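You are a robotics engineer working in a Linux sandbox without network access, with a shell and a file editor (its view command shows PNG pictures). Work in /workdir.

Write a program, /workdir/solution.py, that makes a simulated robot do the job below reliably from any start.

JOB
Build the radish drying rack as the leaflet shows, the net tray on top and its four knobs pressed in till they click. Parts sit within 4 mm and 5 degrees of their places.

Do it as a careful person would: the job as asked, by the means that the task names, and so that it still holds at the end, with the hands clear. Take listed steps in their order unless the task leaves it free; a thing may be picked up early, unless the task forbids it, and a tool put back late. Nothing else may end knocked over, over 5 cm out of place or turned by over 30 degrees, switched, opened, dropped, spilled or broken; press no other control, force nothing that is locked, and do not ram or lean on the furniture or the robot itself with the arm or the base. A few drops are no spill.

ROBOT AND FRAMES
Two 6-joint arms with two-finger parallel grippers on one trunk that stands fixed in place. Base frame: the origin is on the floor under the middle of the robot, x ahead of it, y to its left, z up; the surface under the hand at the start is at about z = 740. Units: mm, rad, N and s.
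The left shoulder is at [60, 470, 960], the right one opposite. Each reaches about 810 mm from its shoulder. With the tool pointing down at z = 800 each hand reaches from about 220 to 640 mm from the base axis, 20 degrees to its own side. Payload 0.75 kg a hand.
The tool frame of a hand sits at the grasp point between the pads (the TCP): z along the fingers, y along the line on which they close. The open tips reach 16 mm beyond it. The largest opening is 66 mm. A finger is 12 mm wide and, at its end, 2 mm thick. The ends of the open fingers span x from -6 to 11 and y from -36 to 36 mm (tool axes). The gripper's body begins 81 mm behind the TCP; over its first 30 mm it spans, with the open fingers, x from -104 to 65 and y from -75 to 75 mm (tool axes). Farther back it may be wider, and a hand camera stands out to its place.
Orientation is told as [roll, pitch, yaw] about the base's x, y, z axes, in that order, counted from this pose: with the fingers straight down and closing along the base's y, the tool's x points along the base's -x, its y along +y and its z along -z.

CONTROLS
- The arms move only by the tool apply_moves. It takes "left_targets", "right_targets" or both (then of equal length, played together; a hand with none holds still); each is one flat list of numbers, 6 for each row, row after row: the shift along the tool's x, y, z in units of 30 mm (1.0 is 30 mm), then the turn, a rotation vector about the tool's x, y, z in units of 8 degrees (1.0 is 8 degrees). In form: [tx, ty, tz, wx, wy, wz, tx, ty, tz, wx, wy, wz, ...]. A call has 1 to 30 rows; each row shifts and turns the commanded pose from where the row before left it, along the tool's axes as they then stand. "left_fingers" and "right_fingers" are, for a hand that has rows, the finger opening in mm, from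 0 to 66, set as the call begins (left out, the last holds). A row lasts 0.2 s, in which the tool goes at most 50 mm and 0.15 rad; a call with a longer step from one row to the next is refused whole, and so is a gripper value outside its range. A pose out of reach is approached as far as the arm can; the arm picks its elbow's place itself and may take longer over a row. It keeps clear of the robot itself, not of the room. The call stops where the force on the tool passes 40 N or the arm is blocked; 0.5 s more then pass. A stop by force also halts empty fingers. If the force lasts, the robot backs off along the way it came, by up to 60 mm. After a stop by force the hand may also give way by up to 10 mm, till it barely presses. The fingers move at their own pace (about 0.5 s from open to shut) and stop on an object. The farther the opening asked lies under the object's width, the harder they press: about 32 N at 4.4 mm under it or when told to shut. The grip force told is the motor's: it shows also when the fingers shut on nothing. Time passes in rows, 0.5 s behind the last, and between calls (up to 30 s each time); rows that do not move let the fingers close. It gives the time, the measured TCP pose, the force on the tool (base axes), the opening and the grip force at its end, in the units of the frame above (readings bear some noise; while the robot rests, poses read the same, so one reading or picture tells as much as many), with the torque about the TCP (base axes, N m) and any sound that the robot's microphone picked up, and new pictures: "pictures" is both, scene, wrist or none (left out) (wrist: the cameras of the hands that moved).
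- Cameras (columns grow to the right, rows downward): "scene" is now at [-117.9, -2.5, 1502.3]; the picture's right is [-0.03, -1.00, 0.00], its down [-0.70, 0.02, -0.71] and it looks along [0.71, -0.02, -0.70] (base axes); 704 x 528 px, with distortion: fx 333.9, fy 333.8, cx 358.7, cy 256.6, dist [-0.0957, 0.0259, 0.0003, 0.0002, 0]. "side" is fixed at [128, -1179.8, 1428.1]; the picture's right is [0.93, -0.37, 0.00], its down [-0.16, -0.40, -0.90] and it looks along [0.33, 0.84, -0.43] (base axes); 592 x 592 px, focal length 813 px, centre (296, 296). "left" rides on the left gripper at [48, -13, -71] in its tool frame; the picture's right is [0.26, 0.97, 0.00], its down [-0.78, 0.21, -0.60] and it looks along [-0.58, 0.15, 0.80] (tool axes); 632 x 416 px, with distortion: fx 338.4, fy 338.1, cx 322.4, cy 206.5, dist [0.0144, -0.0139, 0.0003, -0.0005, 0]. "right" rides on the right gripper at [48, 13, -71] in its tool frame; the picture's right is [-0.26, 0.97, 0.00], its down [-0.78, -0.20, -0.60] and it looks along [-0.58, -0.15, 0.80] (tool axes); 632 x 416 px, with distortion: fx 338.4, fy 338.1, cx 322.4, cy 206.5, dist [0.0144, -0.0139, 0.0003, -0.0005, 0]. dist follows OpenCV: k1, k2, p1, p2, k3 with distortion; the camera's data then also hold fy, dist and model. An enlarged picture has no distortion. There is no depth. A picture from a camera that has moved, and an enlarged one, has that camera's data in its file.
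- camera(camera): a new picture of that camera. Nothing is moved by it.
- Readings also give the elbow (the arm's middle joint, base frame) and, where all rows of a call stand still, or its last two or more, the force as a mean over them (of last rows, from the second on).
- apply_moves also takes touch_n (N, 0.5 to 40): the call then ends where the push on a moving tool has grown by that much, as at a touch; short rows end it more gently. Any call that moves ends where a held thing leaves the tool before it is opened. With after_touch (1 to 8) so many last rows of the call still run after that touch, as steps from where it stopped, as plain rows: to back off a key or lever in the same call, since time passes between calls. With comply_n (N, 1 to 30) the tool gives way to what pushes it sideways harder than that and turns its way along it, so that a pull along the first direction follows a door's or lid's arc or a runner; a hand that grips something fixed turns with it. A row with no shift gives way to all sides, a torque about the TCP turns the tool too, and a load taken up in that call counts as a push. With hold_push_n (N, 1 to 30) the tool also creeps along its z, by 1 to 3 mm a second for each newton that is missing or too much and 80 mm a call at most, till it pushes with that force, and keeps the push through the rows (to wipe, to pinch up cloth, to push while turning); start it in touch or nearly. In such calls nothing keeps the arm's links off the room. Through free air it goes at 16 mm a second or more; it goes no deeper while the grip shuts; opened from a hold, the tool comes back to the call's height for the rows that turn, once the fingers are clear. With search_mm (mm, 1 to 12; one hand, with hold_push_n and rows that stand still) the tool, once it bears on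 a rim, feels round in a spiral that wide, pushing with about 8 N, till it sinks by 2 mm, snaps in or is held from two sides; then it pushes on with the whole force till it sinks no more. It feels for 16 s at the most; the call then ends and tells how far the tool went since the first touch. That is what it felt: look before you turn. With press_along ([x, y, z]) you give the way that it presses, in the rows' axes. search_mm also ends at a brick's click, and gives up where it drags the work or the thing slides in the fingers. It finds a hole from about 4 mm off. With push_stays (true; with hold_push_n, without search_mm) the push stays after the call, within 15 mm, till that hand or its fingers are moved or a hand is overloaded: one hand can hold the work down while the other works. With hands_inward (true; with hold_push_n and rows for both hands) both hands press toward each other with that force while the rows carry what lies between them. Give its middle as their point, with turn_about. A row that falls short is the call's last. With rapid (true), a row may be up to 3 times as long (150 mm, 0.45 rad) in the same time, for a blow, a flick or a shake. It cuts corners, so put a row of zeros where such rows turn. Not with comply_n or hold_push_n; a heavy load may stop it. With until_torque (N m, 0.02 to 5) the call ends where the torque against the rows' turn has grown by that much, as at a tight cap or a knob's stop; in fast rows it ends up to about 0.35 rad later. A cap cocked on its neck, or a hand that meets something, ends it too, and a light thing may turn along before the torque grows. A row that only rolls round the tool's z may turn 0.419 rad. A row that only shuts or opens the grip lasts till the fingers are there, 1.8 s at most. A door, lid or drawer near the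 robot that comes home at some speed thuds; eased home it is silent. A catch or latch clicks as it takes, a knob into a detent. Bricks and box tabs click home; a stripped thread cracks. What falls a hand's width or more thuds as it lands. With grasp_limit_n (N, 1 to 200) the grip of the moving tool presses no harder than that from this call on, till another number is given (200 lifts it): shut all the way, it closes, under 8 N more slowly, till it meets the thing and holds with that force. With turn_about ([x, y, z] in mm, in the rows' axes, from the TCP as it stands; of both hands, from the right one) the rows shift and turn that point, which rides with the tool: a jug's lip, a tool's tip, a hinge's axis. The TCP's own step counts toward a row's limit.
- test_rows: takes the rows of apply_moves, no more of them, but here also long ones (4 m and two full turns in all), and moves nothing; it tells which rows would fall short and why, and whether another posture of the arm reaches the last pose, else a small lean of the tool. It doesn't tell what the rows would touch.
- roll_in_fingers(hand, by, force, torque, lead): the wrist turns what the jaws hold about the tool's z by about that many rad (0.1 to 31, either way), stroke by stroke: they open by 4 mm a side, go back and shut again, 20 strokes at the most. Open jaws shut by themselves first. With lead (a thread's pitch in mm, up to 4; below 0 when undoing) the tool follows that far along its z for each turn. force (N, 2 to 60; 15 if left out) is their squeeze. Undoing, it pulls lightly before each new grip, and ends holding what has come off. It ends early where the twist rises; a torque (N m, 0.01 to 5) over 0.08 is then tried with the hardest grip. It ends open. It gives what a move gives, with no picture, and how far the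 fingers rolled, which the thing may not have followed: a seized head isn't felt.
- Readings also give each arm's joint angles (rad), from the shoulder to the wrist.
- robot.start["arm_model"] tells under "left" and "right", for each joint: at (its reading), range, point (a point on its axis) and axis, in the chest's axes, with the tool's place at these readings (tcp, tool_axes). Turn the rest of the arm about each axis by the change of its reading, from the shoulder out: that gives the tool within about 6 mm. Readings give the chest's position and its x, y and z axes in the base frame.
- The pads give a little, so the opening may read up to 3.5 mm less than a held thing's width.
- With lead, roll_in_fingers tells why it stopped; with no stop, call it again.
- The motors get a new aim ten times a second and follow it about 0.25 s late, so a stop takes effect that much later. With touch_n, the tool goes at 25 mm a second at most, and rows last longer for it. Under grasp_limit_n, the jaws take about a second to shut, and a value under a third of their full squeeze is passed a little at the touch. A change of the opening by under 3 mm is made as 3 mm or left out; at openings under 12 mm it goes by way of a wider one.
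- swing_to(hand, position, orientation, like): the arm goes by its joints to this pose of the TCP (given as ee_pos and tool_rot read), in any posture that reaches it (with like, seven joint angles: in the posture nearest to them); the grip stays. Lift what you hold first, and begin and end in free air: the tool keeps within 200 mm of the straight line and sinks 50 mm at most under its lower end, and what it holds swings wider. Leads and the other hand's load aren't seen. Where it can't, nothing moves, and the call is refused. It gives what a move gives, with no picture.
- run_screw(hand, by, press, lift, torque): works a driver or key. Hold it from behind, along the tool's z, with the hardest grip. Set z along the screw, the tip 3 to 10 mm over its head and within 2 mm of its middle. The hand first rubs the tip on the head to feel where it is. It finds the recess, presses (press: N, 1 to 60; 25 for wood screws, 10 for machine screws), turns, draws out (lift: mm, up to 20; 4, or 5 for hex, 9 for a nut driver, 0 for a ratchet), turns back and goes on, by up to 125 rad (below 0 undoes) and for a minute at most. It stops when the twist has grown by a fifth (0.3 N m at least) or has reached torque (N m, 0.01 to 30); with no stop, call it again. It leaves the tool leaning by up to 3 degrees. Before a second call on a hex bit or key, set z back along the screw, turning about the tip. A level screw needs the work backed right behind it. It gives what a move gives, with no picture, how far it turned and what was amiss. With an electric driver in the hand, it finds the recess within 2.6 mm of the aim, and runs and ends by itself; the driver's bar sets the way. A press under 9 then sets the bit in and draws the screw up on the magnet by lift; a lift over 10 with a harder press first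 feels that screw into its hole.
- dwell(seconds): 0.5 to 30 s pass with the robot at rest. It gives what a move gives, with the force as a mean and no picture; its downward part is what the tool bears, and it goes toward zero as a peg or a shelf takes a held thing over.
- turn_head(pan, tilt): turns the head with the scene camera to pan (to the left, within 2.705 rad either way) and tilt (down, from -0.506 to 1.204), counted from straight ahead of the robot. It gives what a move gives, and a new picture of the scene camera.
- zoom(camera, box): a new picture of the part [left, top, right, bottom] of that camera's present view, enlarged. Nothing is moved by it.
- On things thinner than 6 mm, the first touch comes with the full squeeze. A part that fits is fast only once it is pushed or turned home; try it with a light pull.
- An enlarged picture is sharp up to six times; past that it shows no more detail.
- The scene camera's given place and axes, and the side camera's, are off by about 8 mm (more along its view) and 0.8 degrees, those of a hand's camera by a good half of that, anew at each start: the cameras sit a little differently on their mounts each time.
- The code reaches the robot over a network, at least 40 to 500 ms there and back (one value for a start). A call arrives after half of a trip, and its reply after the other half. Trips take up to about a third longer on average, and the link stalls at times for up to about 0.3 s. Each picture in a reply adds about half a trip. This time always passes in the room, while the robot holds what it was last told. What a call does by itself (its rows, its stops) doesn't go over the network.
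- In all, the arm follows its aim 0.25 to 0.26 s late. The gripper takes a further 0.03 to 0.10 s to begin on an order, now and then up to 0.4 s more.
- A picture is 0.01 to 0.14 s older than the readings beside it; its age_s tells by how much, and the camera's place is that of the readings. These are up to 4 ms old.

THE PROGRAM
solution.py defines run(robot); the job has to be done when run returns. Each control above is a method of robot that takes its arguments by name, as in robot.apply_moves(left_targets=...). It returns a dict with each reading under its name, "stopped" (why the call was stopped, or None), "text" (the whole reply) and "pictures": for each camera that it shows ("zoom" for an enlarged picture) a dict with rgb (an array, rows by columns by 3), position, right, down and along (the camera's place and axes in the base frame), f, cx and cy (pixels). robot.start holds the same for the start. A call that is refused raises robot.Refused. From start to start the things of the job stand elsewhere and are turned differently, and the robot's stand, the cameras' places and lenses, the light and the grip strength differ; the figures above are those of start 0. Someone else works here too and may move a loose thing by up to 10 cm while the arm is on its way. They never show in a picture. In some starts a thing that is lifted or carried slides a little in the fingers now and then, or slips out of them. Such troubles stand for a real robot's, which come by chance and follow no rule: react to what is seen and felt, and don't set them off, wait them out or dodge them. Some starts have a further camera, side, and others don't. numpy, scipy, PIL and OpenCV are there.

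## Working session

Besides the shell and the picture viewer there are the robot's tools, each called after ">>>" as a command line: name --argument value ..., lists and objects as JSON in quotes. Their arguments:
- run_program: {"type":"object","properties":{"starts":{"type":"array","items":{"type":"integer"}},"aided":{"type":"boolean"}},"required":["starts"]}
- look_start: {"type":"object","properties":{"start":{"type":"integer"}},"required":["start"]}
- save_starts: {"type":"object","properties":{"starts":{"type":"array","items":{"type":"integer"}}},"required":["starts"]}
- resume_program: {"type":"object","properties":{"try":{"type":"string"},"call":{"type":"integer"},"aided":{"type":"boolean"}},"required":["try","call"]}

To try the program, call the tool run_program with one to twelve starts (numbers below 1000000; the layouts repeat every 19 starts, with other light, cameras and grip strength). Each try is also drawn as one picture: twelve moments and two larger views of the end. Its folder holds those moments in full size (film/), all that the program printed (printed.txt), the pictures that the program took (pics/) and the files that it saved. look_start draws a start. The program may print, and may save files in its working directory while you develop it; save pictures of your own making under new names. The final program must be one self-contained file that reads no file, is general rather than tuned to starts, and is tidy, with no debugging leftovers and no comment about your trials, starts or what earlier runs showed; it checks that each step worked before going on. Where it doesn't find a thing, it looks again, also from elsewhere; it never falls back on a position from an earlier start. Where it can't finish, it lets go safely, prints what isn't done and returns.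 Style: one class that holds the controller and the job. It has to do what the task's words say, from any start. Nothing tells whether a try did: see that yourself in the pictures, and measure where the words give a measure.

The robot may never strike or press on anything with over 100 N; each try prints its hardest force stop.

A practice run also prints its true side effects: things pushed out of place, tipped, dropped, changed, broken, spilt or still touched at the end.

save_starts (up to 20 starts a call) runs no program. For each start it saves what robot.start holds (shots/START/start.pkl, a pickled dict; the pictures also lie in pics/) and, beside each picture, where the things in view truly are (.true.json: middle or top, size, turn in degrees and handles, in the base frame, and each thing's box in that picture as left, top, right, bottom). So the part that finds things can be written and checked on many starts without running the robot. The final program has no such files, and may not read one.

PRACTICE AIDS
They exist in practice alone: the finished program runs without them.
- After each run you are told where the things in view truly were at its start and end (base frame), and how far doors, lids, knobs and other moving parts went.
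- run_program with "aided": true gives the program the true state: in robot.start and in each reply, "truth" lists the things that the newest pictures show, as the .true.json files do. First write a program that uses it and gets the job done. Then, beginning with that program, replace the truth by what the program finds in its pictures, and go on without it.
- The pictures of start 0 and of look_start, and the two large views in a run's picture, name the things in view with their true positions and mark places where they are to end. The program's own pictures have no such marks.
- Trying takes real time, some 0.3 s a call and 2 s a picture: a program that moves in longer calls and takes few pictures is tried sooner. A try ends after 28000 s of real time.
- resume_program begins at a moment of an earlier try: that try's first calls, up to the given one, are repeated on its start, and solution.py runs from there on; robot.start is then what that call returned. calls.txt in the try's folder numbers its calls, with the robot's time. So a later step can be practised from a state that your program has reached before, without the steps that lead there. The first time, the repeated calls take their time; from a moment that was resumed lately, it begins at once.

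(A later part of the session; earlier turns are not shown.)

```bash
cd /workdir && cat src/c_vision.py src/dd_search.py
```

```text
# ---------------------------------------------------------------- pictures

TINT = np.array([[1 / 6, 1 / 6, 1 / 6], [1, -1, 0], [0, 1, -1]], np.float32)


def tint(rgb):
    """Log brightness and two log colour ratios: steps in these hardly depend on the light."""
    return np.log(np.asarray(rgb, np.float32) + 8) @ TINT.T


def make_view(picture, camera):
    """A picture without distortion, with its lens, taken from the node camera."""
    f, cx, cy = picture["f"], picture["cx"] - 0.5, picture["cy"] - 0.5
    rgb = np.ascontiguousarray(picture["rgb"])
    lens = np.array([[f, 0, cx], [0, f, cy], [0, 0, 1]])
    if picture.get("dist") is not None:
        raw = np.array([[f, 0, cx], [0, picture.get("fy", f), cy], [0, 0, 1]])
        rgb = cv2.undistort(rgb, raw, np.asarray(picture["dist"], float), None, lens)
    rgb = cv2.GaussianBlur(rgb.astype(np.float32), (0, 0), 0.6)
    return SimpleNamespace(rgb=rgb, f=f, centre=np.array([cx, cy]), camera=camera,
                           size=np.array(rgb.shape[1::-1]))


def stitch(tiles):
    """One picture from enlarged pictures of the same camera."""
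    f = max(tile["f"] for tile in tiles)
    spans = [(np.array([(0, 0), tile["rgb"].shape[1::-1]]) - (tile["cx"], tile["cy"])) * f / tile["f"] for tile in tiles]
    low, high = np.min(spans, (0, 1)), np.max(spans, (0, 1))
    size = (high - low).astype(int)
    rgb = np.zeros((size[1], size[0], 3), np.uint8)
    for tile, (corner, _) in zip(tiles, spans):
        scale = f / tile["f"]
        warp = np.c_[scale * np.eye(2), corner - low + (scale - 1) / 2]
        cv2.warpAffine(np.ascontiguousarray(tile["rgb"]), warp, tuple(size), rgb, borderMode=cv2.BORDER_TRANSPARENT)
    return {"rgb": rgb, "f": f, "cx": -low[0], "cy": -low[1]}


def camera_pose(picture):
    axes = np.column_stack([picture["right"], picture["down"], picture["along"]])
    return pose(picture["position"], Rotation.from_matrix(axes).as_matrix())


def project(view, points):
    """Pixels of points in the base frame; what lies behind the camera falls far outside."""
    local = carry(inverse(world(view.camera)), points)
    pixels = view.centre + view.f * local[..., :2] / np.maximum(local[..., 2:], 1e-3)
    return np.where(local[..., 2:] > 5, pixels, -1e4)


def sight_rays(view, pixels):
    local = np.c_[(pixels - view.centre) / view.f, np.ones(len(pixels))]
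    return unit(local @ world(view.camera)[:3, :3].T)


def inside(view, pixels, margin=3):
    return np.all((pixels > margin) & (pixels < view.size - 1 - margin), axis=-1)


def sample(image, pixels):
    """Values of an image at a two-dimensional array of pixels."""
    return cv2.remap(image, pixels.astype(np.float32), None, cv2.INTER_LINEAR,
                     borderMode=cv2.BORDER_REPLICATE)


def visible_edges(view, things, wanted, pitch=6):
    """For each wanted thing, the edge points that should show in a view and the step across each."""
    eye = place_of(view.camera)
    found = []
    for thing in wanted:
        T = world(thing)
        points, tangents = outline(thing.shape, carry(inverse(T), eye), pitch / view.f)
        pixels = project(view, carry(T, points))
        keep = inside(view, pixels)
        if keep.any():
            along = unit(project(view, carry(T, (points + 0.1 * tangents)[keep])) - pixels[keep])
            found.append((thing, points[keep], pixels[keep], along[:, ::-1] * (1, -1),
                          np.linalg.norm(carry(T, points[keep]) - eye, axis=1)))
    if not found:
        return []
    pixels, across, distance = (np.concatenate([f[k] for f in found]) for k in (2, 3, 4))
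    clear = cast(things, eye, sight_rays(view, pixels))[0] > distance - 1.0
    sides = np.concatenate([pixels[clear] + k * across[clear] for k in (-1.6, 1.6, -0.4, 0.4)])
    _, material, normal, _ = cast(things, eye, sight_rays(view, sides))
    looks = tint(COLOURS[material] * (0.62 + 0.38 * normal[:, 2:].clip(0, 1))).reshape(4, -1, 3)
    steps = np.zeros((len(pixels), 3), np.float32)
    step = looks[1] - looks[0]
    alone = np.linalg.norm(looks[3] - looks[2] - step, axis=1) < 0.1 + 0.25 * np.linalg.norm(step, axis=1)
    plain = (material.reshape(4, -1)[0] == BAMBOO) & (material.reshape(4, -1)[1] == BAMBOO)
    steps[clear] = step * (alone & ~plain)[:, None]
    groups, first = [], 0
    for thing, points, _, normals, _ in found:
        step = steps[first:first + len(points)]
        first += len(points)
        keep = np.linalg.norm(step, axis=1) > 0.16
        trust = np.ones_like(step)  # where the colours differ clearly, brightness counts little
        trust[:, 0] = np.interp(np.linalg.norm(step[:, 1:], axis=1), (0.25, 0.45), (1, 0.2))
        if keep.any():
            groups.append(SimpleNamespace(view=view, thing=thing, points=points[keep], across=normals[keep],
                                          step=(step * trust)[keep], trust=trust[keep, None]))
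    return groups


def edge_pixels(group):
    return project(group.view, carry(world(group.thing), group.points))


def find_edges(group, reach):
    """Looks across each edge for its step, up to reach pixels off; sets where, and how surely."""
    pixels, count = edge_pixels(group), len(group.points)
    offsets = np.arange(-reach - 3, reach + 4)
    along = group.across[:, None, ::-1] * (1, -1)
    line = pixels[:, None] + offsets[:, None] * group.across[:, None]
    profile = sum(sample(group.view.rgb, line + k * along) for k in (-1.5, 0, 1.5)) / 3
    looks, size = tint(profile), np.linalg.norm(group.step, axis=1)[:, None]
    change = group.trust * (looks[:, 4:] + looks[:, 3:-1] - looks[:, 1:-3] - looks[:, :-4]) / 2
    match = np.einsum("nsc,nc->ns", change, group.step) / size
    score = match * (match / np.maximum(np.linalg.norm(change, axis=2), 1e-6)).clip(0) ** 2 / size
    peak = (score[:, 1:-1] >= score[:, :-2]) & (score[:, 1:-1] >= score[:, 2:])
    score = np.minimum(score[:, 1:-1] * peak, 0.7) / 0.7
    best = (score * (1 - 0.5 * np.abs(offsets[3:-3]) / (reach + 1))).argmax(1)
    every = np.arange(count)
    window = profile[every[:, None], best[:, None] + np.arange(7)]
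    slope = np.einsum("nsc,nc->ns", np.diff(window, axis=1), window[:, 5] - window[:, 1])
    slope = (slope - 0.3 * slope[:, 1:5].max(1, keepdims=True)).clip(0) * (0, 1, 1, 1, 1, 0)
    offset = offsets[best + 3] + slope @ (np.arange(6) - 2.5) / np.maximum(slope.sum(1), 1e-6)
    group.found = pixels + offset[:, None] * group.across
    group.weight = np.where(score[every, best] > 0.25, score[every, best], 0) * inside(group.view, group.found)


def edge_motion(group, nodes):
    """How the edge pixels move with a small twist of each node: points x 2 x 6 per node."""
    camera = world(group.view.camera)
    points = carry(world(group.thing), group.points)
    x, y, z = carry(inverse(camera), points).T
    lens = np.stack([np.c_[1 / z, 0 * z, -x / z ** 2], np.c_[0 * z, 1 / z, -y / z ** 2]], 1)
    lens = group.view.f * lens @ camera[:3, :3].T
    motion = np.zeros((len(points), 2, 6 * len(nodes)))
    for k, node in enumerate(nodes):
        sign = (node in lineage(group.thing)) - (node in lineage(group.view.camera))
        if sign:
            T = world(node)
            shift = sign * lens @ T[:3, :3]
            motion[:, :, 6 * k:6 * k + 3] = shift
            motion[:, :, 6 * k + 3:6 * k + 6] = np.cross(carry(inverse(T), points)[:, None], shift)
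    return motion


def edge_gaps(group):
    return np.einsum("nc,nc->n", group.found - edge_pixels(group), group.across)


def likely_steps(groups, nodes, sigma, count=3):
    """Searches the nodes' doubt for the twists that lay the most edges on steps in the pictures."""
    skip = max(1, sum(len(g.points) for g in groups) // 250)
    motion = np.concatenate([edge_motion(g, nodes)[::skip] for g in groups]) * sigma
    _, strength, ways = np.linalg.svd(motion.reshape(-1, len(sigma)), full_matrices=False)
    strength = strength[:3] / np.sqrt(len(motion))
    if strength[0] < 2:
        return [np.zeros(len(sigma))]
    cell = max(2.5, (np.prod(np.maximum(5 * strength, 2.5)) / 6000) ** (1 / 3))
    axes = [np.arange(-int(2.6 * s / cell), int(2.6 * s / cell) + 1) * cell / max(s, 1e-6) for s in strength]
    grid = np.array(list(itertools.product(*axes)))
    grid = grid[np.linalg.norm(grid, axis=1) < 3.0]
    shifts = np.einsum("nck,gk->ngc", motion @ ways[:3].T, grid)
    score, first, blurred = np.zeros(len(grid)), 0, {}
    for g in groups:
        if id(g.view) not in blurred:
            blurred[id(g.view)] = tint(cv2.GaussianBlur(g.view.rgb, (0, 0), cell / 2.5))
        pixels, step, across = edge_pixels(g)[::skip], g.step[::skip], g.across[::skip, None]
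        at = pixels[:, None] + shifts[first:first + len(pixels)]
        first += len(pixels)
        looks = blurred[id(g.view)]
        change = g.trust[::skip] * (sample(looks, at + cell * across) - sample(looks, at - cell * across))
        size = np.linalg.norm(step, axis=1)[:, None]
        match = np.einsum("ngc,nc->ng", change, step) / size
        score += ((match / np.maximum(0.6 * size, np.linalg.norm(change, axis=2))).clip(0) ** 2).sum(0)
    score *= 1 - 0.02 * (grid ** 2).sum(1)
    steps = []
    while len(steps) < count and score.max() > 0:
        best = score.argmax()
        steps.append(grid[best] @ ways[:3] * sigma)
        apart = np.linalg.norm((grid - grid[best]) * strength, axis=1) > 3 * cell
        score = score * apart * (score > 0.75 * score[best])
    return steps or [np.zeros(len(sigma))]


def refine(groups, nodes, priors, sigma, reaches):
    """Draws the nodes' poses onto the edges found, with ever shorter reach."""
    information = np.eye(len(sigma))
    for reach in reaches:
        for group in groups:
            find_edges(group, reach)
        slopes = np.concatenate([np.einsum("nck,nc->nk", edge_motion(g, nodes), g.across) for g in groups])
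        slopes *= sigma
        sure = np.concatenate([g.weight for g in groups])
        gaps = np.concatenate([edge_gaps(g) for g in groups])
        off = np.concatenate([untwist(inverse(prior) @ n.T) for n, prior in zip(nodes, priors)]) / sigma
        step = np.zeros(len(sigma))
        for scale in (0.6, 0.4, 0.3, 0.3):
            weight = sure / (1 + ((gaps - slopes @ step) / (scale * reach)) ** 2) ** 2 / (1 + reach / 2) ** 2
            information = slopes.T @ (weight[:, None] * slopes) + np.eye(len(sigma))
            step = np.linalg.solve(information, slopes.T @ (weight * gaps) - off)
        for k, node in enumerate(nodes):
            node.T = node.T @ twist((step * sigma)[6 * k:6 * k + 6])
    return np.sqrt(np.diag(np.linalg.inv(information))) * sigma


def agreement(groups, things=None, within=1.3):
    """The share of these things' (or all) edge points that lie on edges found, and their number."""
    good = [(g.weight > 0) & (np.abs(edge_gaps(g)) < within) for g in groups if things is None or g.thing in things]
    good = np.concatenate(good + [np.zeros(0, bool)])
    return (good.mean() if len(good) else 0.0), len(good)


def fit(views, things, free, wanted=None, search=True):
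    """Moves the free nodes, pairs of node and spread, till the wanted things lie on the pictures.

    Gives the edges with what was found for them, and the doubt that is left for each node.
    """
    nodes, sigma = [node for node, _ in free], np.concatenate([s for _, s in free])
    priors = [node.T for node in nodes]

    def edges(pitch):
        return [g for v in views for g in visible_edges(v, things, things if wanted is None else wanted, pitch)]

    groups = edges(10)
    if not groups:
        return [], sigma.reshape(-1, 6)
    results = []
    for step in likely_steps(groups, nodes, sigma) if search else [0 * sigma]:
        for k, node in enumerate(nodes):
            node.T = priors[k] @ twist(step[6 * k:6 * k + 6])
        refine(groups, nodes, priors, sigma, (10, 7, 4, 3))
        results.append((agreement(groups)[0], [node.T for node in nodes]))
    for node, T in zip(nodes, max(results, key=lambda result: result[0])[1]):
        node.T = T
    groups = edges(6)
    if not groups:
        return [], sigma.reshape(-1, 6)
    return groups, refine(groups, nodes, priors, sigma, (5, 3, 2, 2)).reshape(-1, 6)


# ---------------------------------------------------------------- finding the parts

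CELL = 4.0
PLAN = np.stack(np.meshgrid(np.arange(170, 960, CELL), np.arange(-800, 801, CELL), indexing="ij"), -1)
MIDDLE = (np.abs(PLAN[..., 0] - 520) < 240) & (np.abs(PLAN[..., 1]) < 520)
LOOKS = np.array([(0, 0, 0), (-0.1, 0.35, 0.5), (-0.25, 0.46, 0.42), (-0.3, 0.42, 0.28), (-0.6, 0.5, 0.45),
                  (0.05, 0.17, 0.12), (-0.15, -0.41, 0.46), (-0.25, 1.0, 0.16), (-0.55, 0.17, 0.12)], np.float32)
LOOK_SPREAD = np.array([0.25, 0.11, 0.1], np.float32)
WOOD = [BAMBOO, BROWN, BOARD, HOLE]


def plan_pixels(view, height):
    """Where the cells of the plan, at a height above the table, lie in a view."""
    return project(view, np.dstack([PLAN, np.full(PLAN.shape[:2], TABLE_Z + height)]))


def balance(view):
    """Adds to a view its tints, told against the table's."""
    looks, pixels = tint(cv2.GaussianBlur(view.rgb, (0, 0), 0.8)), plan_pixels(view, 0)
    middle = sample(looks, pixels)[MIDDLE & inside(view, pixels)]
    bluer = middle[:, 1:].sum(1) <= np.percentile(middle[:, 1:].sum(1), 50)
    view.looks = looks - np.median(middle[bluer], axis=0)
    return view


def materials_at(view, pixels):
    """For each of an array of pixels, the share in which it looks like each material."""
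    gaps = (((sample(view.looks, pixels)[:, :, None] - LOOKS) / LOOK_SPREAD) ** 2).sum(-1)
    shares = np.exp((gaps.min(-1, keepdims=True) - gaps) / 2)
    return shares / shares.sum(-1, keepdims=True) * inside(view, pixels)[..., None]


def table_cells(view):
    """The cells of the plan that show the bare table, and all that lie on the table."""
    bare = materials_at(view, plan_pixels(view, 0))[..., TABLE] > 0.5
    _, patches = cv2.connectedComponents(grown(~grown(~bare, 10), 10).astype(np.uint8))
    top = np.isin(patches, patches[MIDDLE]) & (patches > 0)
    rim = cv2.convexHull(np.argwhere(top)[:, ::-1].astype(np.int32))
    return bare, cv2.fillConvexPoly(np.zeros(top.shape, np.uint8), rim, 1) > 0


def grown(mask, by, cell=CELL):
    return cv2.distanceTransform((~mask).astype(np.uint8), cv2.DIST_L2, 3) <= by / cell


def covered(view, things, height):
    """The cells of the plan that these things cover in the view."""
    rays = sight_rays(view, plan_pixels(view, height).reshape(-1, 2))
    return (cast(things, place_of(view.camera), rays)[3] >= 0).reshape(PLAN.shape[:2])


def clutter(view, things, bare):
    """The cells of the plan that show something large besides the table and these things."""
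    return grown(~grown(bare | covered(view, things, 0), 28), 28)


def material_plan(view, things, height):
    """The materials' shares at a height above the table, apart from these things."""
    return materials_at(view, plan_pixels(view, height)) * ~covered(view, things, height)[..., None]


def best_outline(layers, table):
    """The pose on the table that best fits a pattern of rectangular bands, each (plan, outer, inner half sizes)."""
    cells = np.stack(np.meshgrid(*[CELL * np.arange(-46, 47)] * 2, indexing="ij"), -1)
    best = (-np.inf, None)
    for angle in np.radians(np.arange(-90, 90, 5)):
        local, score = np.abs(cells @ about_z(angle)[:2, :2]), 10.0 * table
        for plan, outer, inner in layers:
            band = (np.all(local < outer, -1) & ~np.all(local < inner, -1)).astype(np.float32)
            score += cv2.filter2D(plan.astype(np.float32), -1, band / band.sum(), borderType=cv2.BORDER_CONSTANT)
        place = PLAN.reshape(-1, 2)[score.argmax()]
        best = max(best, (score.max(), pose((*place, TABLE_Z), about_z(angle))), key=lambda b: b[0])
    return best[1]


def seek_tray(view, things, table, kind, height):
    """The likeliest pose on the table above which this tray stands at a height."""
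    plan = material_plan(view, things, height + 22)
    wood = plan[..., [BAMBOO, BROWN]].sum(-1)
    floor = plan[..., {METAL: [METAL, DARK], BAMBOO: WOOD, NET: [NET]}[FLOORS[kind]]].sum(-1)
    return best_outline([(wood, (115, 73), (105, 63)), (floor, (92, 50), 0), (-0.4 * wood, (148, 106), (138, 96))], table)


def seek_board(view, things, table):
    plan = material_plan(view, things, 16)
    wood = plan[..., WOOD].sum(-1) - 0.5 * plan[..., BAMBOO]
    return best_outline([(wood, (142, 19), 0), (0.5 * (plan[..., TABLE] - wood), (168, 46), (156, 34))], table)


def likeliest(view, things, guesses):
    """Of guesses, each a list of things, the one that makes the scene most like the view."""
    extent = project(view, skins(sum(guesses, [])))
    low, high = extent.min(0).clip(0, view.size), extent.max(0).clip(0, view.size) + 1
    step = max(1.5, np.sqrt(np.prod(high - low) / 6000))
    pixels = np.mgrid[low[0]:high[0]:step, low[1]:high[1]:step].reshape(2, -1).T
    eye, rays = place_of(view.camera), sight_rays(view, pixels)
    seen = sample(view.looks, pixels[None])[0]
    depth, behind, _, _ = cast(things, eye, rays)
    misses = []
    for guess in guesses:
        reach, material, _, owner = cast(guess, eye, rays)
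        material = np.where((owner >= 0) & (reach < depth + 3), material, behind)
        misses.append(np.minimum((((seen - LOOKS[material]) / LOOK_SPREAD) ** 2).sum(1), 16).sum())
    return guesses[int(np.argmin(misses))]


def borne_out(view, things, guess):
    """Draws a guess, whose first thing bears the others, onto the view; tells whether its edges are there."""
    groups, _ = fit([view], things + guess, [(guess[0], leeway(guess[0], 6, 3))], wanted=guess)
    share, count = agreement(groups)
    return share > 0.55 and count > 8


def sharpest(view, things, guesses):
    """Of guesses, each a list of things that are well placed, the one with which most edges are found."""
    scores = []
    for guess in guesses:
        groups = visible_edges(view, things + guess, things + guess, 3)
        for group in groups:
            find_edges(group, 2)
        share, count = agreement(groups, within=1.8)
        scores.append((share - 0.45) * count)
    return guesses[int(np.argmax(scores))]


def occupants(view, things, holder, kind, seats, choose):
    """The posts or knobs that stand in a holder's seats; choose tells which of some guesses is best."""
    guesses = [part(kind, pose(seat), holder) for seat in seats]
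    present = list(guesses)
    for guess in sorted(guesses, key=lambda g: -place_of(g)[0]) * 2:
        present = [other for other in present if other is not guess]
        present += choose(view, things + present, [[], [guess]])
    return present


def find_trays(view, table, kinds):
    """The trays of these kinds: stacked on their posts as far as the rack is built, or loose."""
    things = []
    for tier, kind in reversed(list(enumerate(TRAYS))):
        if kind not in kinds or of_kind(things, kind):
            continue
        guesses = [[part(kind, seek_tray(view, things, table, kind, 0))]]
        if tier:
            guesses.append(rack(seek_tray(view, things, table, kind, tier * TIER), tier + 1))
        guesses = [guess for guess in guesses if borne_out(view, things, guess)]
        if guesses:
            things += likeliest(view, things, guesses)
    return things


def find_board(view, things, table):
    """One more peg board with its posts, or nothing."""
    T, guesses = seek_board(view, things, table), [[]]
    for shift in (0, -48, 48):
        board = part("board", T @ pose((shift, 0, 0)))
        guess = [board] + occupants(view, things + [board], board, "post", HOLES, likeliest)
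        if borne_out(view, things, guess):
            guesses.append([board] + occupants(view, things + [board], board, "post", HOLES, likeliest))
    return likeliest(view, things, guesses) if guesses[1:] else []


def find_kit(view, table, kinds):
    """The trays of these kinds and the boards, with the posts and knobs that stand in them."""
    things = find_trays(view, table, kinds)
    for _ in range(COUNTS["board"]):
        things += find_board(view, things, table)
    for base in of_kind(things, TRAYS[0]):
        top = top_tray(things, base)
        things += occupants(view, things, top, fastener(top), CORNERS, sharpest)
    return things


def strange_patches(view, things, materials, least):
    """Rays to the patches of these materials, over least mm², that the things do not account for; largest first."""
    eye = place_of(view.camera)
    step = 3.0 * view.f / (1.3 * (eye[2] - TABLE_Z))
    pixels = np.mgrid[0:view.size[0]:step, 0:view.size[1]:step].T
    expected = cast(things, eye, sight_rays(view, pixels.reshape(-1, 2)))[1].reshape(pixels.shape[:2])
    strange = materials_at(view, pixels)[..., materials].sum(-1) > 0.6
    strange &= ~grown(np.isin(expected, materials), 4.5, 3.0)
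    _, _, stats, centres = cv2.connectedComponentsWithStats(strange.astype(np.uint8))
    areas = 9 * stats[:, cv2.CC_STAT_AREA]
    return sight_rays(view, step * centres[[k for k in np.argsort(-areas) if k and least < areas[k] < 25 * least]])


def find_stray(view, things, table, kind):
    """One more post or knob that lies on the table, a tray or a board, or nothing."""
    materials, middle, least = ([RED], 7.0, 90) if kind == "knob" else (WOOD, POST_BODY / 2, 250)
    eye, radius = place_of(view.camera), WIDTHS[kind] / 2
    levels = {0, 16} | {round(place_of(tray)[2] - TABLE_Z + FLOOR_TOP) for tray in of_kind(things, *TRAYS)}
    for ray in strange_patches(view, things, materials, least):
        guesses = [[]]
        for level in levels:
            place = eye + ray * (TABLE_Z + level + radius - eye[2]) / ray[2]
            below = cast(things, place, unit(np.array([(0.3, 0.2, -1), (-0.3, -0.2, -1), (0.2, -0.3, -1)])))[0].min()
            if np.abs(PLAN[table] - place[:2]).max(1).min() < CELL and below < 1.07 * radius + 5:
                guesses += [[part(kind, laid(place, heading) @ pose((0, 0, -middle)))]
                            for heading in np.radians(np.arange(0, 360, 20))]
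                if kind == "knob":
                    guesses.append([part(kind, pose(place + (KNOB_HEAD - radius) * UP, TOOL_DOWN))])
        found = likeliest(view, things, guesses) if guesses[1:] else []
        if found and borne_out(view, things, found):
            return found
    return []
```

```bash
cd /workdir && cat src/e_arms.py src/f_room.py src/g_plans.py
```

```text
# ---------------------------------------------------------------- arms and hands

UPPER_ARM, UPPER_BEND, FOREARM, HAND_LENGTH = 305.86, 0.196, 300.0, 199.8
JOINT_LOW = np.array([-1.9, -1.5, 0.6, -2.6, 0.22, -2.98])
JOINT_HIGH = np.array([1.9, 1.22, 2.95, 2.6, 2.12, 2.98])
FRICTION = np.array([1.5, 4.5, 6.0, 2.0, 2.0, 2.0]) / 1000  # how far an aim runs ahead of its joint, unloaded
STIFFNESS = 230e3  # N mm per rad
LINK_WEIGHTS = np.array([10.9, 11.0, 5.15])  # N, as if at the elbow, the wrist and the TCP
EASY_LOAD = 13.2e3  # N mm; with an eighth more the shoulder can no longer lift
SHIFT_GRID = np.array(list(itertools.product(range(-4, 5), repeat=3)), float)
ERROR_SPREAD = np.r_[np.full(6, 0.05), spread(12, 1.2), spread(1, 0.3)]
MOUNTS = {"left": (48, -12.7, -70, -0.544, -0.4181, 1.2642),
          "right": (48, 12.7, -70, -0.4479, -0.5822, 1.7592)}
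HAND_BODY = [block((-28, 28), (-75, 75), (-115, -78), DARK), block((-112, 0), (-32, 32), (-160, -86), DARK),
             hull([(x, y, z) for x, z in ((25, -70), (57, -66), (66, -78), (25, -115)) for y in (-26, 26)], DARK),
             block((-38, 38), (-45, 45), (-225, -110), DARK)]


def finger_shape(side):
    blade = [(x, y, 16.2) for x in (-1.55, 8.36) for y in (0, 2)]
    blade += [(x, y, -39.7) for x, y in ((21.1, 5.46), (19.67, 26.3), (-21.43, 5.46), (-20.43, 26.3))]
    knuckle = [(x, y, z) for y in (2, 30)
               for x, z in ((19.6, -36.7), (28.6, -45.7), (32.6, -53.7), (29.6, -65), (-22.4, -39.7), (-30.4, -65))]
    return shape([], [hull(np.multiply(blade, (1, side, 1)), DARK)], [hull(np.multiply(knuckle, (1, side, 1)), DARK)])


def make_arm(name):
    """An arm: its joints as read (q) and as commanded (aim), its errors, and the nodes of its hand."""
    side = 1 if name == "left" else -1
    hand = frame(np.eye(4))
    return SimpleNamespace(
        name=name, side=side, shoulder=np.array([60.0, 470 * side, 960]), hand=hand, held=None,
        signs=np.array([-side, 1, 1, -side, 1, -side]), q=None, aim=None, way=np.zeros(6), sag=np.zeros(6),
        errors=np.zeros(18), slack=np.eye(4), sightings=[], width=66.0,
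        camera=frame(twist(np.array(MOUNTS[name])), hand), body=frame(np.eye(4), hand, shape(hidden=HAND_BODY)),
        fingers=[frame(np.eye(4), hand, finger_shape(s)) for s in (-1, 1)])


def elbow_and_wrist(q):
    upper, fore = q[1] + UPPER_BEND, q[1] + q[2]
    elbow = UPPER_ARM * np.array([np.sin(upper), 0, np.cos(upper)])
    return np.array([elbow, elbow + FOREARM * np.array([np.sin(fore), 0, np.cos(fore)])]) @ about_z(q[0]).T


def forward(q):
    """The tool's pose, seen from the shoulder."""
    R = about_z(q[0]) @ about_y(q[1] + q[2]) @ about_z(q[3]) @ about_y(q[4]) @ about_z(q[5])
    return pose(elbow_and_wrist(q)[1] + HAND_LENGTH * R[:, 2], R)


def backward(T):
    """The joints for a tool pose seen from the shoulder, elbow up; None if it lies too far."""
    wrist = T[:3, 3] - HAND_LENGTH * T[:3, 2]
    out, span = np.hypot(*wrist[:2]), np.linalg.norm(wrist)
    cosine = (UPPER_ARM ** 2 + span ** 2 - FOREARM ** 2) / (2 * UPPER_ARM * span)
    if cosine > 1:
        return None
    upper = np.arctan2(out, wrist[2]) - np.arccos(cosine)
    fore = np.arctan2(out - UPPER_ARM * np.sin(upper), wrist[2] - UPPER_ARM * np.cos(upper))
    M = (about_z(bearing(wrist)) @ about_y(fore)).T @ T[:3, :3]
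    return np.array([bearing(wrist), upper - UPPER_BEND, fore - upper + UPPER_BEND, np.arctan2(M[1, 2], M[0, 2]),
                     np.arccos(np.clip(M[2, 2], -1, 1)), np.arctan2(M[2, 1], -M[2, 0])])


def jacobian(q):
    """How the tool shifts and turns, in base axes, with each joint."""
    T = forward(q)
    moved = [forward(q + step) for step in 1e-5 * np.eye(6)]
    return 1e5 * np.array([np.r_[M[:3, 3] - T[:3, 3], rotation_vector(M[:3, :3] @ T[:3, :3].T)] for M in moved]).T


def modelled_pose(arm, q, errors):
    """Where the hand truly is at these readings, given the errors of the joints, the base and the tool."""
    return shifted(twist(errors[6:12]) @ forward(q + errors[:6]) @ twist(errors[12:]), arm.shoulder)


def hand_pose(arm, q):
    return modelled_pose(arm, q, arm.errors) @ arm.slack


def joints_for(arm, T, margin=0.0):
    """The readings that truly put the hand at T; None if they lie beyond the limits less a margin."""
    errors = arm.errors
    q = backward(inverse(twist(errors[6:12])) @ shifted(T, -arm.shoulder) @ inverse(twist(errors[12:]) @ arm.slack))
    if q is None:
        return None
    q = wrap(q - errors[:6])
    return q if np.all((q > JOINT_LOW + margin) & (q < JOINT_HIGH - margin)) else None


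def learn_errors(arm):
    """Fits the arm's errors to the poses in which its camera has seen the hand."""
    def misses(x):
        return np.concatenate([untwist(inverse(modelled_pose(arm, q, x * ERROR_SPREAD)) @ T) / doubt
                               for q, T, doubt in arm.sightings] + [x])

    arm.errors = least_squares(misses, arm.errors / ERROR_SPREAD, loss="soft_l1", f_scale=2.5, max_nfev=12).x * ERROR_SPREAD


def shoulder_load(q, load):
    """The torque on the shoulder from the weight of the arm, and of a load that has its pose in the hand."""
    T, outward = forward(q), about_z(q[0])[:, 0]
    torque = LINK_WEIGHTS @ np.vstack([elbow_and_wrist(q), T[:3, 3]]) @ outward
    return torque + (WEIGHTS[load.kind] * carry(T, load.T[:3, 3]) @ outward if load else 0)


def friction(arm, q):
    """The joints' friction at q; the shoulder's grows with its load."""
    return FRICTION + (0, 0.26 * shoulder_load(q, arm.held) / STIFFNESS, 0, 0, 0, 0)


def aim_for(arm, q):
    """The aims that bring the joints to q, on the way that they are going."""
    return q + FRICTION + friction(arm, q) * (arm.way - 1) + arm.sag


def give_way(way, step, band):
    """What joints do when their aims step: how far they move, and how far they then pull against their friction."""
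    strain = way * band + step
    return strain - np.clip(strain, -band, band), np.clip(strain / band, -1, 1)


def shift_for(arm, q, way, point, goal, height_weight):
    """The shift of the command that brings a point of the hand nearest to goal, whichever joints stick."""
    here = carry(hand_pose(arm, q), point)
    motion = 1e5 * np.array([carry(hand_pose(arm, q + step), point) - here for step in 1e-5 * np.eye(6)])
    steps = np.linalg.inv(jacobian(q))[:, :3].T
    best = miss = goal - here
    bands = np.outer((0.75, 1.25), friction(arm, q))
    for size in (4.5, 1.2, 0.3):
        shifts = best + size * SHIFT_GRID
        cost = 0.004 * ((shifts - miss) ** 2).sum(1)
        for band in bands:
            cost += (((give_way(way, shifts @ steps, band)[0] @ motion - miss) * (1, 1, height_weight)) ** 2).sum(1)
        best = shifts[cost.argmin()]
    return best


def leaning(heading, tilt, roll=0.0):
    """A tool that points down and leans its tips toward heading, the camera behind them; degrees of tilt and roll."""
    return about_z(heading) @ about_y(np.pi - np.radians(tilt)) @ about_z(np.radians(roll))


def rows_between(aims):
    """The rows of apply_moves that take the commanded pose through these joint aims."""
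    poses = [forward(aim) for aim in aims]
    steps = [untwist(inverse(A) @ B) for A, B in zip(poses, poses[1:])]
    return np.array(steps) / np.r_[np.full(3, 30), np.full(3, np.radians(8))]


def joint_line(start, end, step=38.0, eased=True):
    """Joint vectors from start (left out) to end, with the tool going step mm a row at most."""
    A, B = forward(start), forward(end)
    length = max(np.abs(end - start)[:3].max() * 400, np.linalg.norm(B[:3, 3] - A[:3, 3]))
    count = int(max(length / step, np.abs(end - start).max() / 0.12)) + 1
    while True:
        share = np.arange(count + 1) / count
        share = 0.2 * share + 0.4 * (1 - np.cos(np.pi * share)) if eased else share
        path = start + np.outer(share, end - start)
        rows = rows_between(path)
        excess = max(np.linalg.norm(rows[:, :3], axis=1).max() * 30 / step, np.linalg.norm(rows[:, 3:], axis=1).max() / 0.88)
        if excess <= 1:
            return list(path[1:])
        count = int(count * excess) + 1


# ---------------------------------------------------------------- room to move

SAFE_GAP = 25.0
PLATFORM = np.array([(x, y, z) for y in range(-700, 701, 14)
                     for x, z in ((190, 790), (190, 820), (190, 850), (160, 850), (130, 850), (100, 850))], float)


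def obstacles(things, fence):
    """Points that the arms keep clear of."""
    return np.concatenate([PLATFORM, fence, skins(things)])


def fence_round(cells):
    """Points that wall in these cells of the plan, as far as they lie at the back of the table."""
    rim = PLAN[cells & grown(~cells, CELL) & (PLAN[..., 0] > 600)][::3]
    return np.concatenate([np.c_[rim, np.full(len(rim), TABLE_Z + height)] for height in range(10, 280, 24)])


def clearance(arm, q, points, width, load=None, low=False):
    """The least gap between the arm at q, with its load, and the points or the table; if low, the tips may near that."""
    T = hand_pose(arm, q)
    solids = [(solid, T) for solid in HAND_BODY]
    for side, finger in zip((-1, 1), arm.fingers):
        solids += [(solid, T @ pose((0, side * width / 2, 0))) for solid in finger.shape.solids]
    gaps = [carry(P, edges)[..., 2].min() - TABLE_Z for (_, edges, _), P in solids]
    if low:
        gaps[len(HAND_BODY):] = [13 + 3.3 * gap for gap in gaps[len(HAND_BODY):]]
    if load is not None:
        solids.append((BOXES[load.kind], T @ load.T))
        gaps.append(carry(T @ load.T, SKINS[load.kind])[:, 2].min() - TABLE_Z)
    elbow, wrist = arm.shoulder + elbow_and_wrist(q)
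    along = ((points - elbow) @ (wrist - elbow) / FOREARM ** 2).clip(0, 1)
    gaps.append(np.linalg.norm(points - elbow - np.outer(along, wrist - elbow), axis=1).min() - 45)
    points = points[np.linalg.norm(points - T[:3, 3], axis=1) < 280]
    if len(points):
        for (planes, _, _), P in solids:
            normals = planes[:, :3] @ P[:3, :3].T
            gaps.append((normals @ points.T + (planes[:, 3] - normals @ P[:3, 3])[:, None]).max(0).min())
    return min(gaps)


def raised(arm, q, level, pull):
    """The joints for the same hand, lifted to a level and drawn toward the shoulder, further if need be."""
    T = hand_pose(arm, q)
    inward = unit((arm.shoulder - T[:3, 3]) * (1, 1, 0))
    for more in range(0, 200, 30):
        found = joints_for(arm, shifted(T, max(0, level - T[2, 3]) * UP + (pull + more) * inward))
        if found is not None:
            return found
    return q


def route(arm, goal, points):
    """A path of joint vectors to goal, as low and direct as the points allow; None if all would touch."""
    def gap(q):
        return clearance(arm, q, points, arm.width, arm.held)

    ends = [(hand_pose(arm, q)[:3, 3], gap(q)) for q in (arm.q, goal)]
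    low = min(place[2] for place, _ in ends)
    detours = sorted(itertools.product(range(0, 361, 40), (0, 70, 140)), key=lambda d: d[0] + 1.3 * d[1])
    best, best_lack = None, 0.7 * SAFE_GAP
    for lift, pull in detours:
        stops = [arm.q] + [raised(arm, q, low + lift, pull) for q in (arm.q, goal)] + [goal]
        lack = 0.0
        for q in (q for a, b in zip(stops, stops[1:]) for q in joint_line(a, b, 22, eased=False)):
            place = hand_pose(arm, q)[:3, 3]
            wanted = min([SAFE_GAP] + [free + 0.2 * np.linalg.norm(place - end) - 3 for end, free in ends])
            found = gap(q)
            lack = max(lack, SAFE_GAP * (wanted - found) / max(wanted, 4.0))
            if lack >= best_lack:
                break
        if lack < best_lack:
            best, best_lack = stops, lack
        if lack <= 0:
            break
    if best is None:
        return None
    return [q for a, b in zip(best, best[1:]) if np.abs(a - b).max() > 1e-4 for q in joint_line(a, b)] + [goal]


# ---------------------------------------------------------------- grips and plans

BACK_OFF, HOVER = 45.0, 24.0
SPINS = [pose(turn=about_z(angle)) for angle in np.radians(np.arange(0, 360, 15))]
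TCP, FINGERTIP = np.zeros(3), np.array([6, 0, 16.2])
FAIR_COST = 5.0


def alike(kind, T):
    """The poses in which a part looks as it does at T."""
    return [T @ spin for spin in (SPINS[::12] if kind in TRAYS else SPINS)]


def pinch(place, heading, tilt, room):
    """The hand that pinches at place and reaches no farther than room below it; tilt in degrees."""
    R = leaning(heading, tilt)
    corner = max(-R[2, 0] * (x - 1.5) for x in (-5, 9))
    return pose(place, R) @ pose((-1.5, 0, -max(2.0, 16.2 + (room - corner) / R[2, 2])))


def opening_for(load):
    """How wide the fingers open round a load that has its pose in the hand."""
    if load.kind in TRAYS:
        return 28.0
    return min(66.0, 2 * np.abs(carry(load.T, SKINS[load.kind])[:, 1]).max() + (19 if load.kind == "post" else 13))


def grasps(thing, makeshift):
    """Ways to take a thing where it is: for each, its cost and the hand poses that give the same hold.

    Makeshift ways pinch a knob askew; they serve only to lay it elsewhere.
    """
    T, kind = world(thing), thing.kind
    if kind in TRAYS:
        walls = [((x, 68 * s, WALL_TOP), 0, (x / 40) ** 2) for s in (-1, 1) for x in (0, -30, 30, -60, 60)]
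        walls += [((110 * s, y, WALL_TOP), np.pi / 2, 0.6 + (y / 40) ** 2) for s in (-1, 1) for y in (0, -30, 30)]
        return [(cost + abs(tilt) / 40, [T @ pinch(place, heading + flip, tilt, WALL_TOP - FLOOR_TOP - 3)])
                for place, heading, cost in walls for flip in (0, np.pi) for tilt in (0, 12, -12, 24, -24, 36, -33, 44)]
    if is_lying(thing):
        ways = [(0, 9.5 if kind == "knob" else 36, tilt) for tilt in (-38, -33, -25, -12, 0, 12, 25, 33, 39, 45, 50, 54)]
        if kind == "knob" and makeshift:
            ways += [(skew, 9.5 if abs(skew) < 60 else 3.7, tilt)
                     for skew in range(-75, 91, 15) if skew for tilt in (0, 25, 39, 45, 50)]
        return [(FAIR_COST * (skew != 0),
                 [pinch(carry(T, middle * UP), bearing(T[:, 2]) + np.radians(skew) + flip, tilt, WIDTHS[kind] / 2 - 2.2)])
                for skew, middle, tilt in ways for flip in (0, np.pi)]
    height = 9.5 if kind == "knob" else 42
    T = T if T[2, 2] > 0 else T @ pose(KNOB_HEAD * UP, TOOL_DOWN)
    return [(abs(tilt - 20) / 40, [T @ spin @ pinch(height * UP, 0, tilt, height - 2.2) for spin in SPINS])
            for tilt in (0, 10, 18, 26, 34, 42, 50, -20, -35)]


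def posture_cost(q):
    room = np.minimum(q - JOINT_LOW, JOINT_HIGH - q)
    return (0.06 / (room + 0.04)).sum() + 0.3 * abs(q[3]) + 0.05 * abs(q[5])


def best_station(arm, poses, points, load):
    """Of the hand poses for taking or leaving a load, the cheapest that can be come to and left: (cost, pose)."""
    reachable, opening = [], opening_for(load) if load else 0
    for T in poses:
        if T[2, 2] > 0.25 or np.linalg.norm(T[:3, 3] - arm.shoulder) > 800:
            continue
        joints = []
        for P in (T, shifted(T, HOVER * UP), T @ pose(-BACK_OFF * UP)):
            joints.append(joints_for(arm, P, 0.035))
            if joints[-1] is None:
                break
        else:
            strain = max(0.0, (shoulder_load(joints[0], load) - EASY_LOAD) / 700) ** 2
            reachable.append((max(posture_cost(q) for q in joints) + strain, T, joints))
    best = (np.inf, None)
    for cost, T, (at, above, behind) in sorted(reachable, key=lambda r: r[0]):
        if cost >= best[0]:
            break
        gap = clearance(arm, at, points, opening, low=True)
        if gap > 3:
            gap = min(gap, clearance(arm, behind, points, opening), clearance(arm, above, points, opening) + 3)
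        if gap > 3:
            best = min(best, (cost + max(0.0, 12 / gap - 0.6), T), key=lambda b: b[0])
    return best


def best_leaving(arm, kind, hold, goal, points):
    """The cheapest hand pose for leaving a part at goal, given its pose in the hand: (cost, pose)."""
    return best_station(arm, [T @ inverse(hold) for T in alike(kind, goal)], points, part(kind, hold))


def takings(arms, thing, points, makeshift=False):
    """The ways to take a thing that are open among these points, each with cost, arm and hold; the cheapest first."""
    holders = [arm for arm in arms if arm.held is thing]
    ways = [SimpleNamespace(cost=0.0, thing=thing, arm=arm, hold=thing.T) for arm in holders]
    for (cost, poses), arm in itertools.product([] if holders else grasps(thing, makeshift), arms):
        more, T = best_station(arm, poses, points, part(thing.kind, inverse(poses[0]) @ world(thing)))
        if T is not None:
            ways.append(SimpleNamespace(cost=cost + more, thing=thing, arm=arm, hold=inverse(T) @ world(thing)))
    return sorted(ways, key=lambda way: way.cost)


def best_move(ways, goal, points, whim=0.0):
    """Of the ways to take a thing, the cheapest for leaving it at goal; with some whim, not always the same one."""
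    best = SimpleNamespace(cost=np.inf)
    for way in ways:
        cost = way.cost + whim * np.random.random()
        if cost < best.cost:
            cost += best_leaving(way.arm, way.thing.kind, way.hold, goal, points)[0]
        if cost < best.cost:
            best = SimpleNamespace(**vars(way) | {"cost": cost})
    return best


def gap_around(T, points):
    """How far the points stay, seen from above, from a tray at T."""
    beyond = np.abs(carry(inverse(T), points)[:, :2]) - SHAPES[TRAYS[0]].high[:2]
    return np.linalg.norm(beyond.clip(0), axis=1).min(initial=1000)


def sweep(start, goal, step):
    """The poses of a tray that slides from start to goal by the shorter turn, step mm apart at its corners."""
    turn = wrap(2 * (bearing(goal[:, 0]) - bearing(start[:, 0]))) / 2
    shift = goal[:3, 3] - start[:3, 3]
    count = int((np.linalg.norm(shift) + 130 * abs(turn)) / step) + 2
    return [pose(start[:3, 3] + share * shift, about_z(share * turn) @ start[:3, :3]) for share in np.linspace(0, 1, count)]


def in_the_way(poses, points, gap):
    """Whether a tray that goes through these poses comes nearer to the points than gap, and than it starts."""
    gaps = [gap_around(T, points) for T in poses]
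    return min(gaps) < min(gap, gaps[0] - 0.5) or gaps[-1] < gap


def best_slide(ways, goal, points):
    """Of the ways to take a tray, the cheapest for sliding it to goal."""
    best = SimpleNamespace(cost=np.inf)
    for way in ways:
        cost = way.cost
        for T in sweep(world(way.thing), goal, 50)[:0:-1]:
            if cost < best.cost:
                more = best_station(way.arm, [T @ inverse(way.hold)], points, part(way.thing.kind, way.hold))[0]
                cost = max(cost, way.cost + more)
        if cost < best.cost:
            best = SimpleNamespace(**vars(way) | {"cost": cost})
    return best


def site_cost(arms, T, points):
    """How awkward it is to build the rack at T among these points."""
    corners, gap = carry(T, CORNERS), gap_around(T, points)
    reach = np.min([np.linalg.norm((corners - arm.shoulder)[:, :2], axis=1) for arm in arms], axis=0).max()
    if gap < 8 or reach > 690:
        return np.inf
    return max(0, reach - 590) / 25 + max(0, 390 - corners[:, 0].min()) / 30 + max(0, 70 / gap - 1.5)


def building_costs(arms, T, ways, points):
    """The costs of bringing each tray, given the ways to take it, and each knob to a rack at T."""
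    built = rack(T, len(TRAYS))
    for kind in TRAYS[::-1]:
        level = built.index(of_kind(built, kind)[0])
        if kind in ways:
            bring = best_move if level else best_slide
            yield bring(ways[kind], world(built[level]), np.r_[points, skins(built[:level])]).cost
    hold = inverse(pinch(9.5 * UP, 0, 65, 9))
    for corner in CORNERS:
        goal = world(built[-1]) @ pose(corner)
        yield min(best_leaving(arm, "knob", hold, goal, np.r_[points, skins(built)])[0] for arm in arms)


def same_stand(A, B):
    """Whether trays at these poses stand alike."""
    return np.abs(np.sort(carry(A, CORNERS), 0) - np.sort(carry(B, CORNERS), 0)).max() < 15


def ordered_corners(tray):
    """A tray's corners, the two on the left first and of each two the far one first."""
    corners = sorted(CORNERS, key=lambda corner: -carry(world(tray), corner)[1])
    return [corner for two in (corners[:2], corners[2:]) for corner in sorted(two, key=lambda c: -carry(world(tray), c)[0])]
```

```bash
cd /workdir && sed -n 268,303p src/h_job.py; cat dev/dbg.py dev/w.py; ls runs | tail -20; cat build.py
```

```text
            for arm, tray in zip(arms, trays):
                self.make_way(arm)
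                self.calibrate_arm(arm, tray)
            self.survey()
            arms = [arm for arm, tray in zip(arms, trays) if len(arm.sightings) < 4
                    or np.linalg.norm(place_of(of_kind(self.things, tray.kind)[0]) - place_of(tray)) > 3]
            if not arms:
                self.calibrated = True
                return self.search_closely()
        raise RuntimeError(f"the {arms[0].name} arm could not be calibrated")

    def check_hold(self, arm, view):
        """Sees how the load sits in the fingers; it may have slid or turned between them."""
        thing, hold, results = arm.held, arm.held.T, []
        for handicap, doubt in ((0, spread(2, 2)), (0.06, spread((7, 1.5, 7), (2, 12, 2)))):
            thing.parent, thing.T = frame(np.eye(4), arm.hand), hold
            groups, _ = fit([view], self.things + arm.fingers, [(thing.parent, doubt)], wanted=[thing])
            attach(thing, arm.hand)
            results.append((agreement(groups)[0] - handicap, thing.T))
        thing.T = max(results, key=lambda result: result[0])[1]

    def look(self, arm, target, play=1.0):
        """Corrects from fresh pictures where the hand, its load and a target are; play scales the target's own doubt."""
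        views = [self.hand_view(arm)]
        if arm.held:
            self.check_hold(arm, views[0])
        if target is None:
            return
        root = lineage(target)[-1]
        group = family(self.things, root)
        wanted, free = list(group), [(arm.hand, spread(1.5, 0.4)), (root, leeway(root, 5, 2))]
        if target is not root:
            free.append((target, play * spread((0.6, 0.6, 0.4), (0.4, 0.4, 0.3) if target.kind in TRAYS else (1.5, 1.5, 0))))
        if arm.held and arm.held.kind in TRAYS:
            lens = frame(np.eye(4), self.lens)
            views.append(self.head_view(skins([target, arm.held]), lens))
import pickle,time,traceback
np.set_printoptions(precision=1,suppress=True,linewidth=200)
def deg(x): return np.round(np.r_[x[:3],np.degrees(x[3:])],2)
class Log:
    def __init__(s,robot): s.robot=robot;s.log=[('start',{},robot.start)];s.start=robot.start;s.Refused=robot.Refused;s.truth=robot.start.get('truth');s.t=0
    def __getattr__(s,n):
        def f(**k):
            r=getattr(s.robot,n)(**k);s.log.append((n,k,r))
            if r.get('truth'): s.truth=r['truth']
            s.t=r.get('t',s.t)
            return r
        return f
    def save(s): pickle.dump(s.log,open('log.pkl','wb'))
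LOG=open('dbg.txt','w')
def say(*a,**k):
    print(*a,*[f'{n}={np.round(v,2) if not isinstance(v,str) else v}' for n,v in k.items()],file=LOG,flush=True)
def draw(view,groups,scale=1.5):
    im=cv2.resize(view.rgb.clip(0,255).astype(np.uint8),None,fx=scale,fy=scale,interpolation=cv2.INTER_CUBIC)
    for g in groups:
        if g.view is not view: continue
        ok=(g.weight>0)&(np.abs(edge_gaps(g))<1.3) if hasattr(g,'weight') else np.ones(len(g.points),bool)
        for p,o in zip(edge_pixels(g),ok):
            cv2.circle(im,tuple(int(x) for x in np.round(((p+.5)*scale-.5)*16)),14,(0,255,0) if o else (255,0,255),-1,cv2.LINE_AA,4)
    return im
def _note(self,tag,view=None,groups=(),**k):
    n=len(self.robot.log)-1
    say(f'[{n} {self.robot.t:.0f}s] {tag}',**k)
    if view is not None: cv2.imwrite(f'fit_{n:03d}_{tag.replace(" ","_")}.jpg',draw(view,groups)[...,::-1])
RackBuilder.note=_note
_fit=fit;LAST={}
def fit(views,things,free,wanted=None,search=True):
    g,l=_fit(views,things,free,wanted,search);LAST.update(views=views,groups=g,left=l);return g,l
def _n(s): return f'[{len(s.robot.log)-1} {s.robot.t:.0f}s]'
def _pic(s,tag):
    for k,v in enumerate(LAST.get('views',[])):
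        cv2.imwrite(f'fit_{len(s.robot.log)-1:04d}_{tag.replace(" ","_")}{k or ""}.jpg',draw(v,LAST['groups'],1.5 if v.size[0]<800 else 1)[...,::-1],[1,80])
def _r(v): return ' '.join(f'{x:.1f}' for x in v)
class X(RackBuilder):
    def advance(s):
        try: return super().advance()
        except (RuntimeError,s.robot.Refused) as e:
            tb=traceback.extract_tb(e.__traceback__)
            say(_n(s),'!!!',e,'<','<'.join(f.name for f in tb[::-1][:7]));s.errs=getattr(s,'errs',[])+[f'{len(s.robot.log)-1}:{e}'];raise
    def read(s,r):
        super().read(r)
        if r.get('heard') and hasattr(s.robot,'log'): say(_n(s),'HEARD',r['heard'])
    def survey(s):
        try: super().survey()
        finally:
            say(_n(s),'survey',str({k:s.missing(k) for k in COUNTS if s.missing(k)}),'; '.join(f'{t.kind} {place_of(t)[0]:.0f},{place_of(t)[1]:.0f},{place_of(t)[2]-740:.0f}' for t in s.things if t.parent is None),'built',len(family(s.things,of_kind(s.things,TRAYS[0])[0])) if s.things else 0)
    def calibrate_arm(s,arm,tray):
        super().calibrate_arm(arm,tray)
        res=[deg(untwist(inverse(modelled_pose(arm,q,arm.errors))@T)) for q,T,_ in arm.sightings]
        say(_n(s),'calibrated',arm.name,len(res),'res',_r(np.abs(res).max(0)) if res else '','err',_r(np.degrees(arm.errors[:6])),'|',_r(deg(arm.errors[6:12])))
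    def check_hold(s,arm,view):
        t=arm.held;h=t.T
        try: super().check_hold(arm,view)
        finally: s._h=f' hold {_r(deg(untwist(t.T@inverse(h))))} a={agreement(LAST["groups"])[0]:.2f}/{agreement(LAST["groups"])[1]}'
    def look(s,arm,target,play=1.0):
        H=arm.hand.T;W=world(target) if target else None;s._h=''
        try: super().look(arm,target,play)
        finally:
            g=LAST['groups'];rel=''
            if target:
                d=carry(inverse(arm.hand.T),place_of(target))-carry(inverse(H),W[:3,3])
                rel=f'{target.kind} rel {_r(arm.hand.T[:3,:3]@d)} moved {_r(place_of(target)-W[:3,3])} a={agreement(g,[target])[0]:.2f}/{agreement(g,[target])[1]} all={agreement(g)[0]:.2f}/{agreement(g)[1]}'
            say(_n(s),'  look',arm.name[0],rel,s._h);_pic(s,target.kind if target else 'hold')
    def move(s,plan,seat,goal):
        if plan.cost<np.inf: say(_n(s),'MOVE',plan.thing.kind,_r(place_of(plan.thing)),'->',_r(world(frame(goal,seat))[:3,3]),plan.arm.name,f'cost {plan.cost:.1f} tilt-in-hand {angle_between(plan.hold[:3,2],-UP):.0f}')
        super().move(plan,seat,goal)
    def set_base(s,b):
        say(_n(s),'BASE',_r(place_of(b)),f'{np.degrees(bearing(b.T[:,0])):.0f}')
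        try: super().set_base(b)
        finally: say(_n(s),'  site',_r(s.site[:3,3]),f'{np.degrees(bearing(s.site[:,0])):.0f}','got',_r(place_of(b)),f'{np.degrees(bearing(world(b)[:,0])):.0f}')
    def put_back(s,arm):
        say(_n(s),'PUT BACK',arm.held.kind);super().put_back(arm)
    def lift(s,arm,point,by):
        n=len(s.robot.log);p=carry(arm.hand.T,point);super().lift(arm,point,by)
        say(_n(s),f'    lift n={len(s.robot.log)-n}',_r(carry(arm.hand.T,point)-p),'F',_r(arm.force))
    def grip(s,arm,opening):
        super().grip(arm,opening)
        if opening==0: say(_n(s),'  grip',f'{arm.width:.1f}')
    def settle(s,arm,point,goal,*a):
        n=len(s.robot.log);r=super().settle(arm,point,goal,*a)
        say(_n(s),f'    settle z={goal[2]-740:.1f} n={len(s.robot.log)-n} off',_r(carry(arm.hand.T,point)-goal),'F',_r(arm.force));return r
    def square_up(s,arm,T,tol):
        n=len(s.robot.log);super().square_up(arm,T,tol)
        say(_n(s),f'    square n={len(s.robot.log)-n} off',_r(np.degrees(rotation_vector(T[:3,:3]@arm.hand.T[:3,:3].T))))
    def lower(s,arm,seat,goal,lean):
        r=super().lower(arm,seat,goal,lean);say(_n(s),'  lower',r,_r(deg(untwist(inverse(world(frame(goal,seat)))@world(arm.held)))));return r
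    def leave(s,arm,seat,goal):
        t=arm.held;super().leave(arm,seat,goal)
        if seat: say(_n(s),'  left','OK' if t.parent is seat else 'NOT SEATED',_r(carry(inverse(world(seat)),place_of(t))),f'tilt {angle_between(world(t)[:3,2],world(seat)[:3,2]):.1f}')
    def press(s,k):
        say(_n(s),'PRESS',_r(place_of(k)),f'z0={k.T[2,3]:.1f}')
        try: super().press(k)
        finally: say(_n(s),'  pressed',s.clicks,_r(k.T[:3,3]))
def run(robot):
    rb=Log(robot);x=X(rb);t0=time.process_time()
    try: x.work()
    except Exception: say(traceback.format_exc());print(traceback.format_exc())
    finally:
        print(f'{len(rb.log)} calls {rb.t:.0f}s cpu {time.process_time()-t0:.0f}',*getattr(x,'errs',[]),sep=' | ')
        for _,_,r in rb.log[1:]:
            for p in r.get('pictures',{}).values(): p['rgb']=cv2.imencode('.png',p['rgb'])[1]
        rb.save()
023_start31
023_start32
023_start33
023_start34
023_start35
023_start36
023_start37
024_start38
025_start1
026_start38
026_start46
026_start49
027_start38
028_start38
029_start38
030_start38
031_start38
032_start46
033_start57
033_start65
import sys,glob
parts=sorted(glob.glob('/workdir/src/*.py'))
s=''.join(open(p).read() for p in parts)
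for extra in sys.argv[1:]: s+='\n\n'+open(f'/workdir/dev/{extra}.py').read()
open('/workdir/solution.py','w').write(s.rstrip('\n')+'\n')
compile(s,'solution.py','exec');print(len(s.splitlines()),'lines')
```

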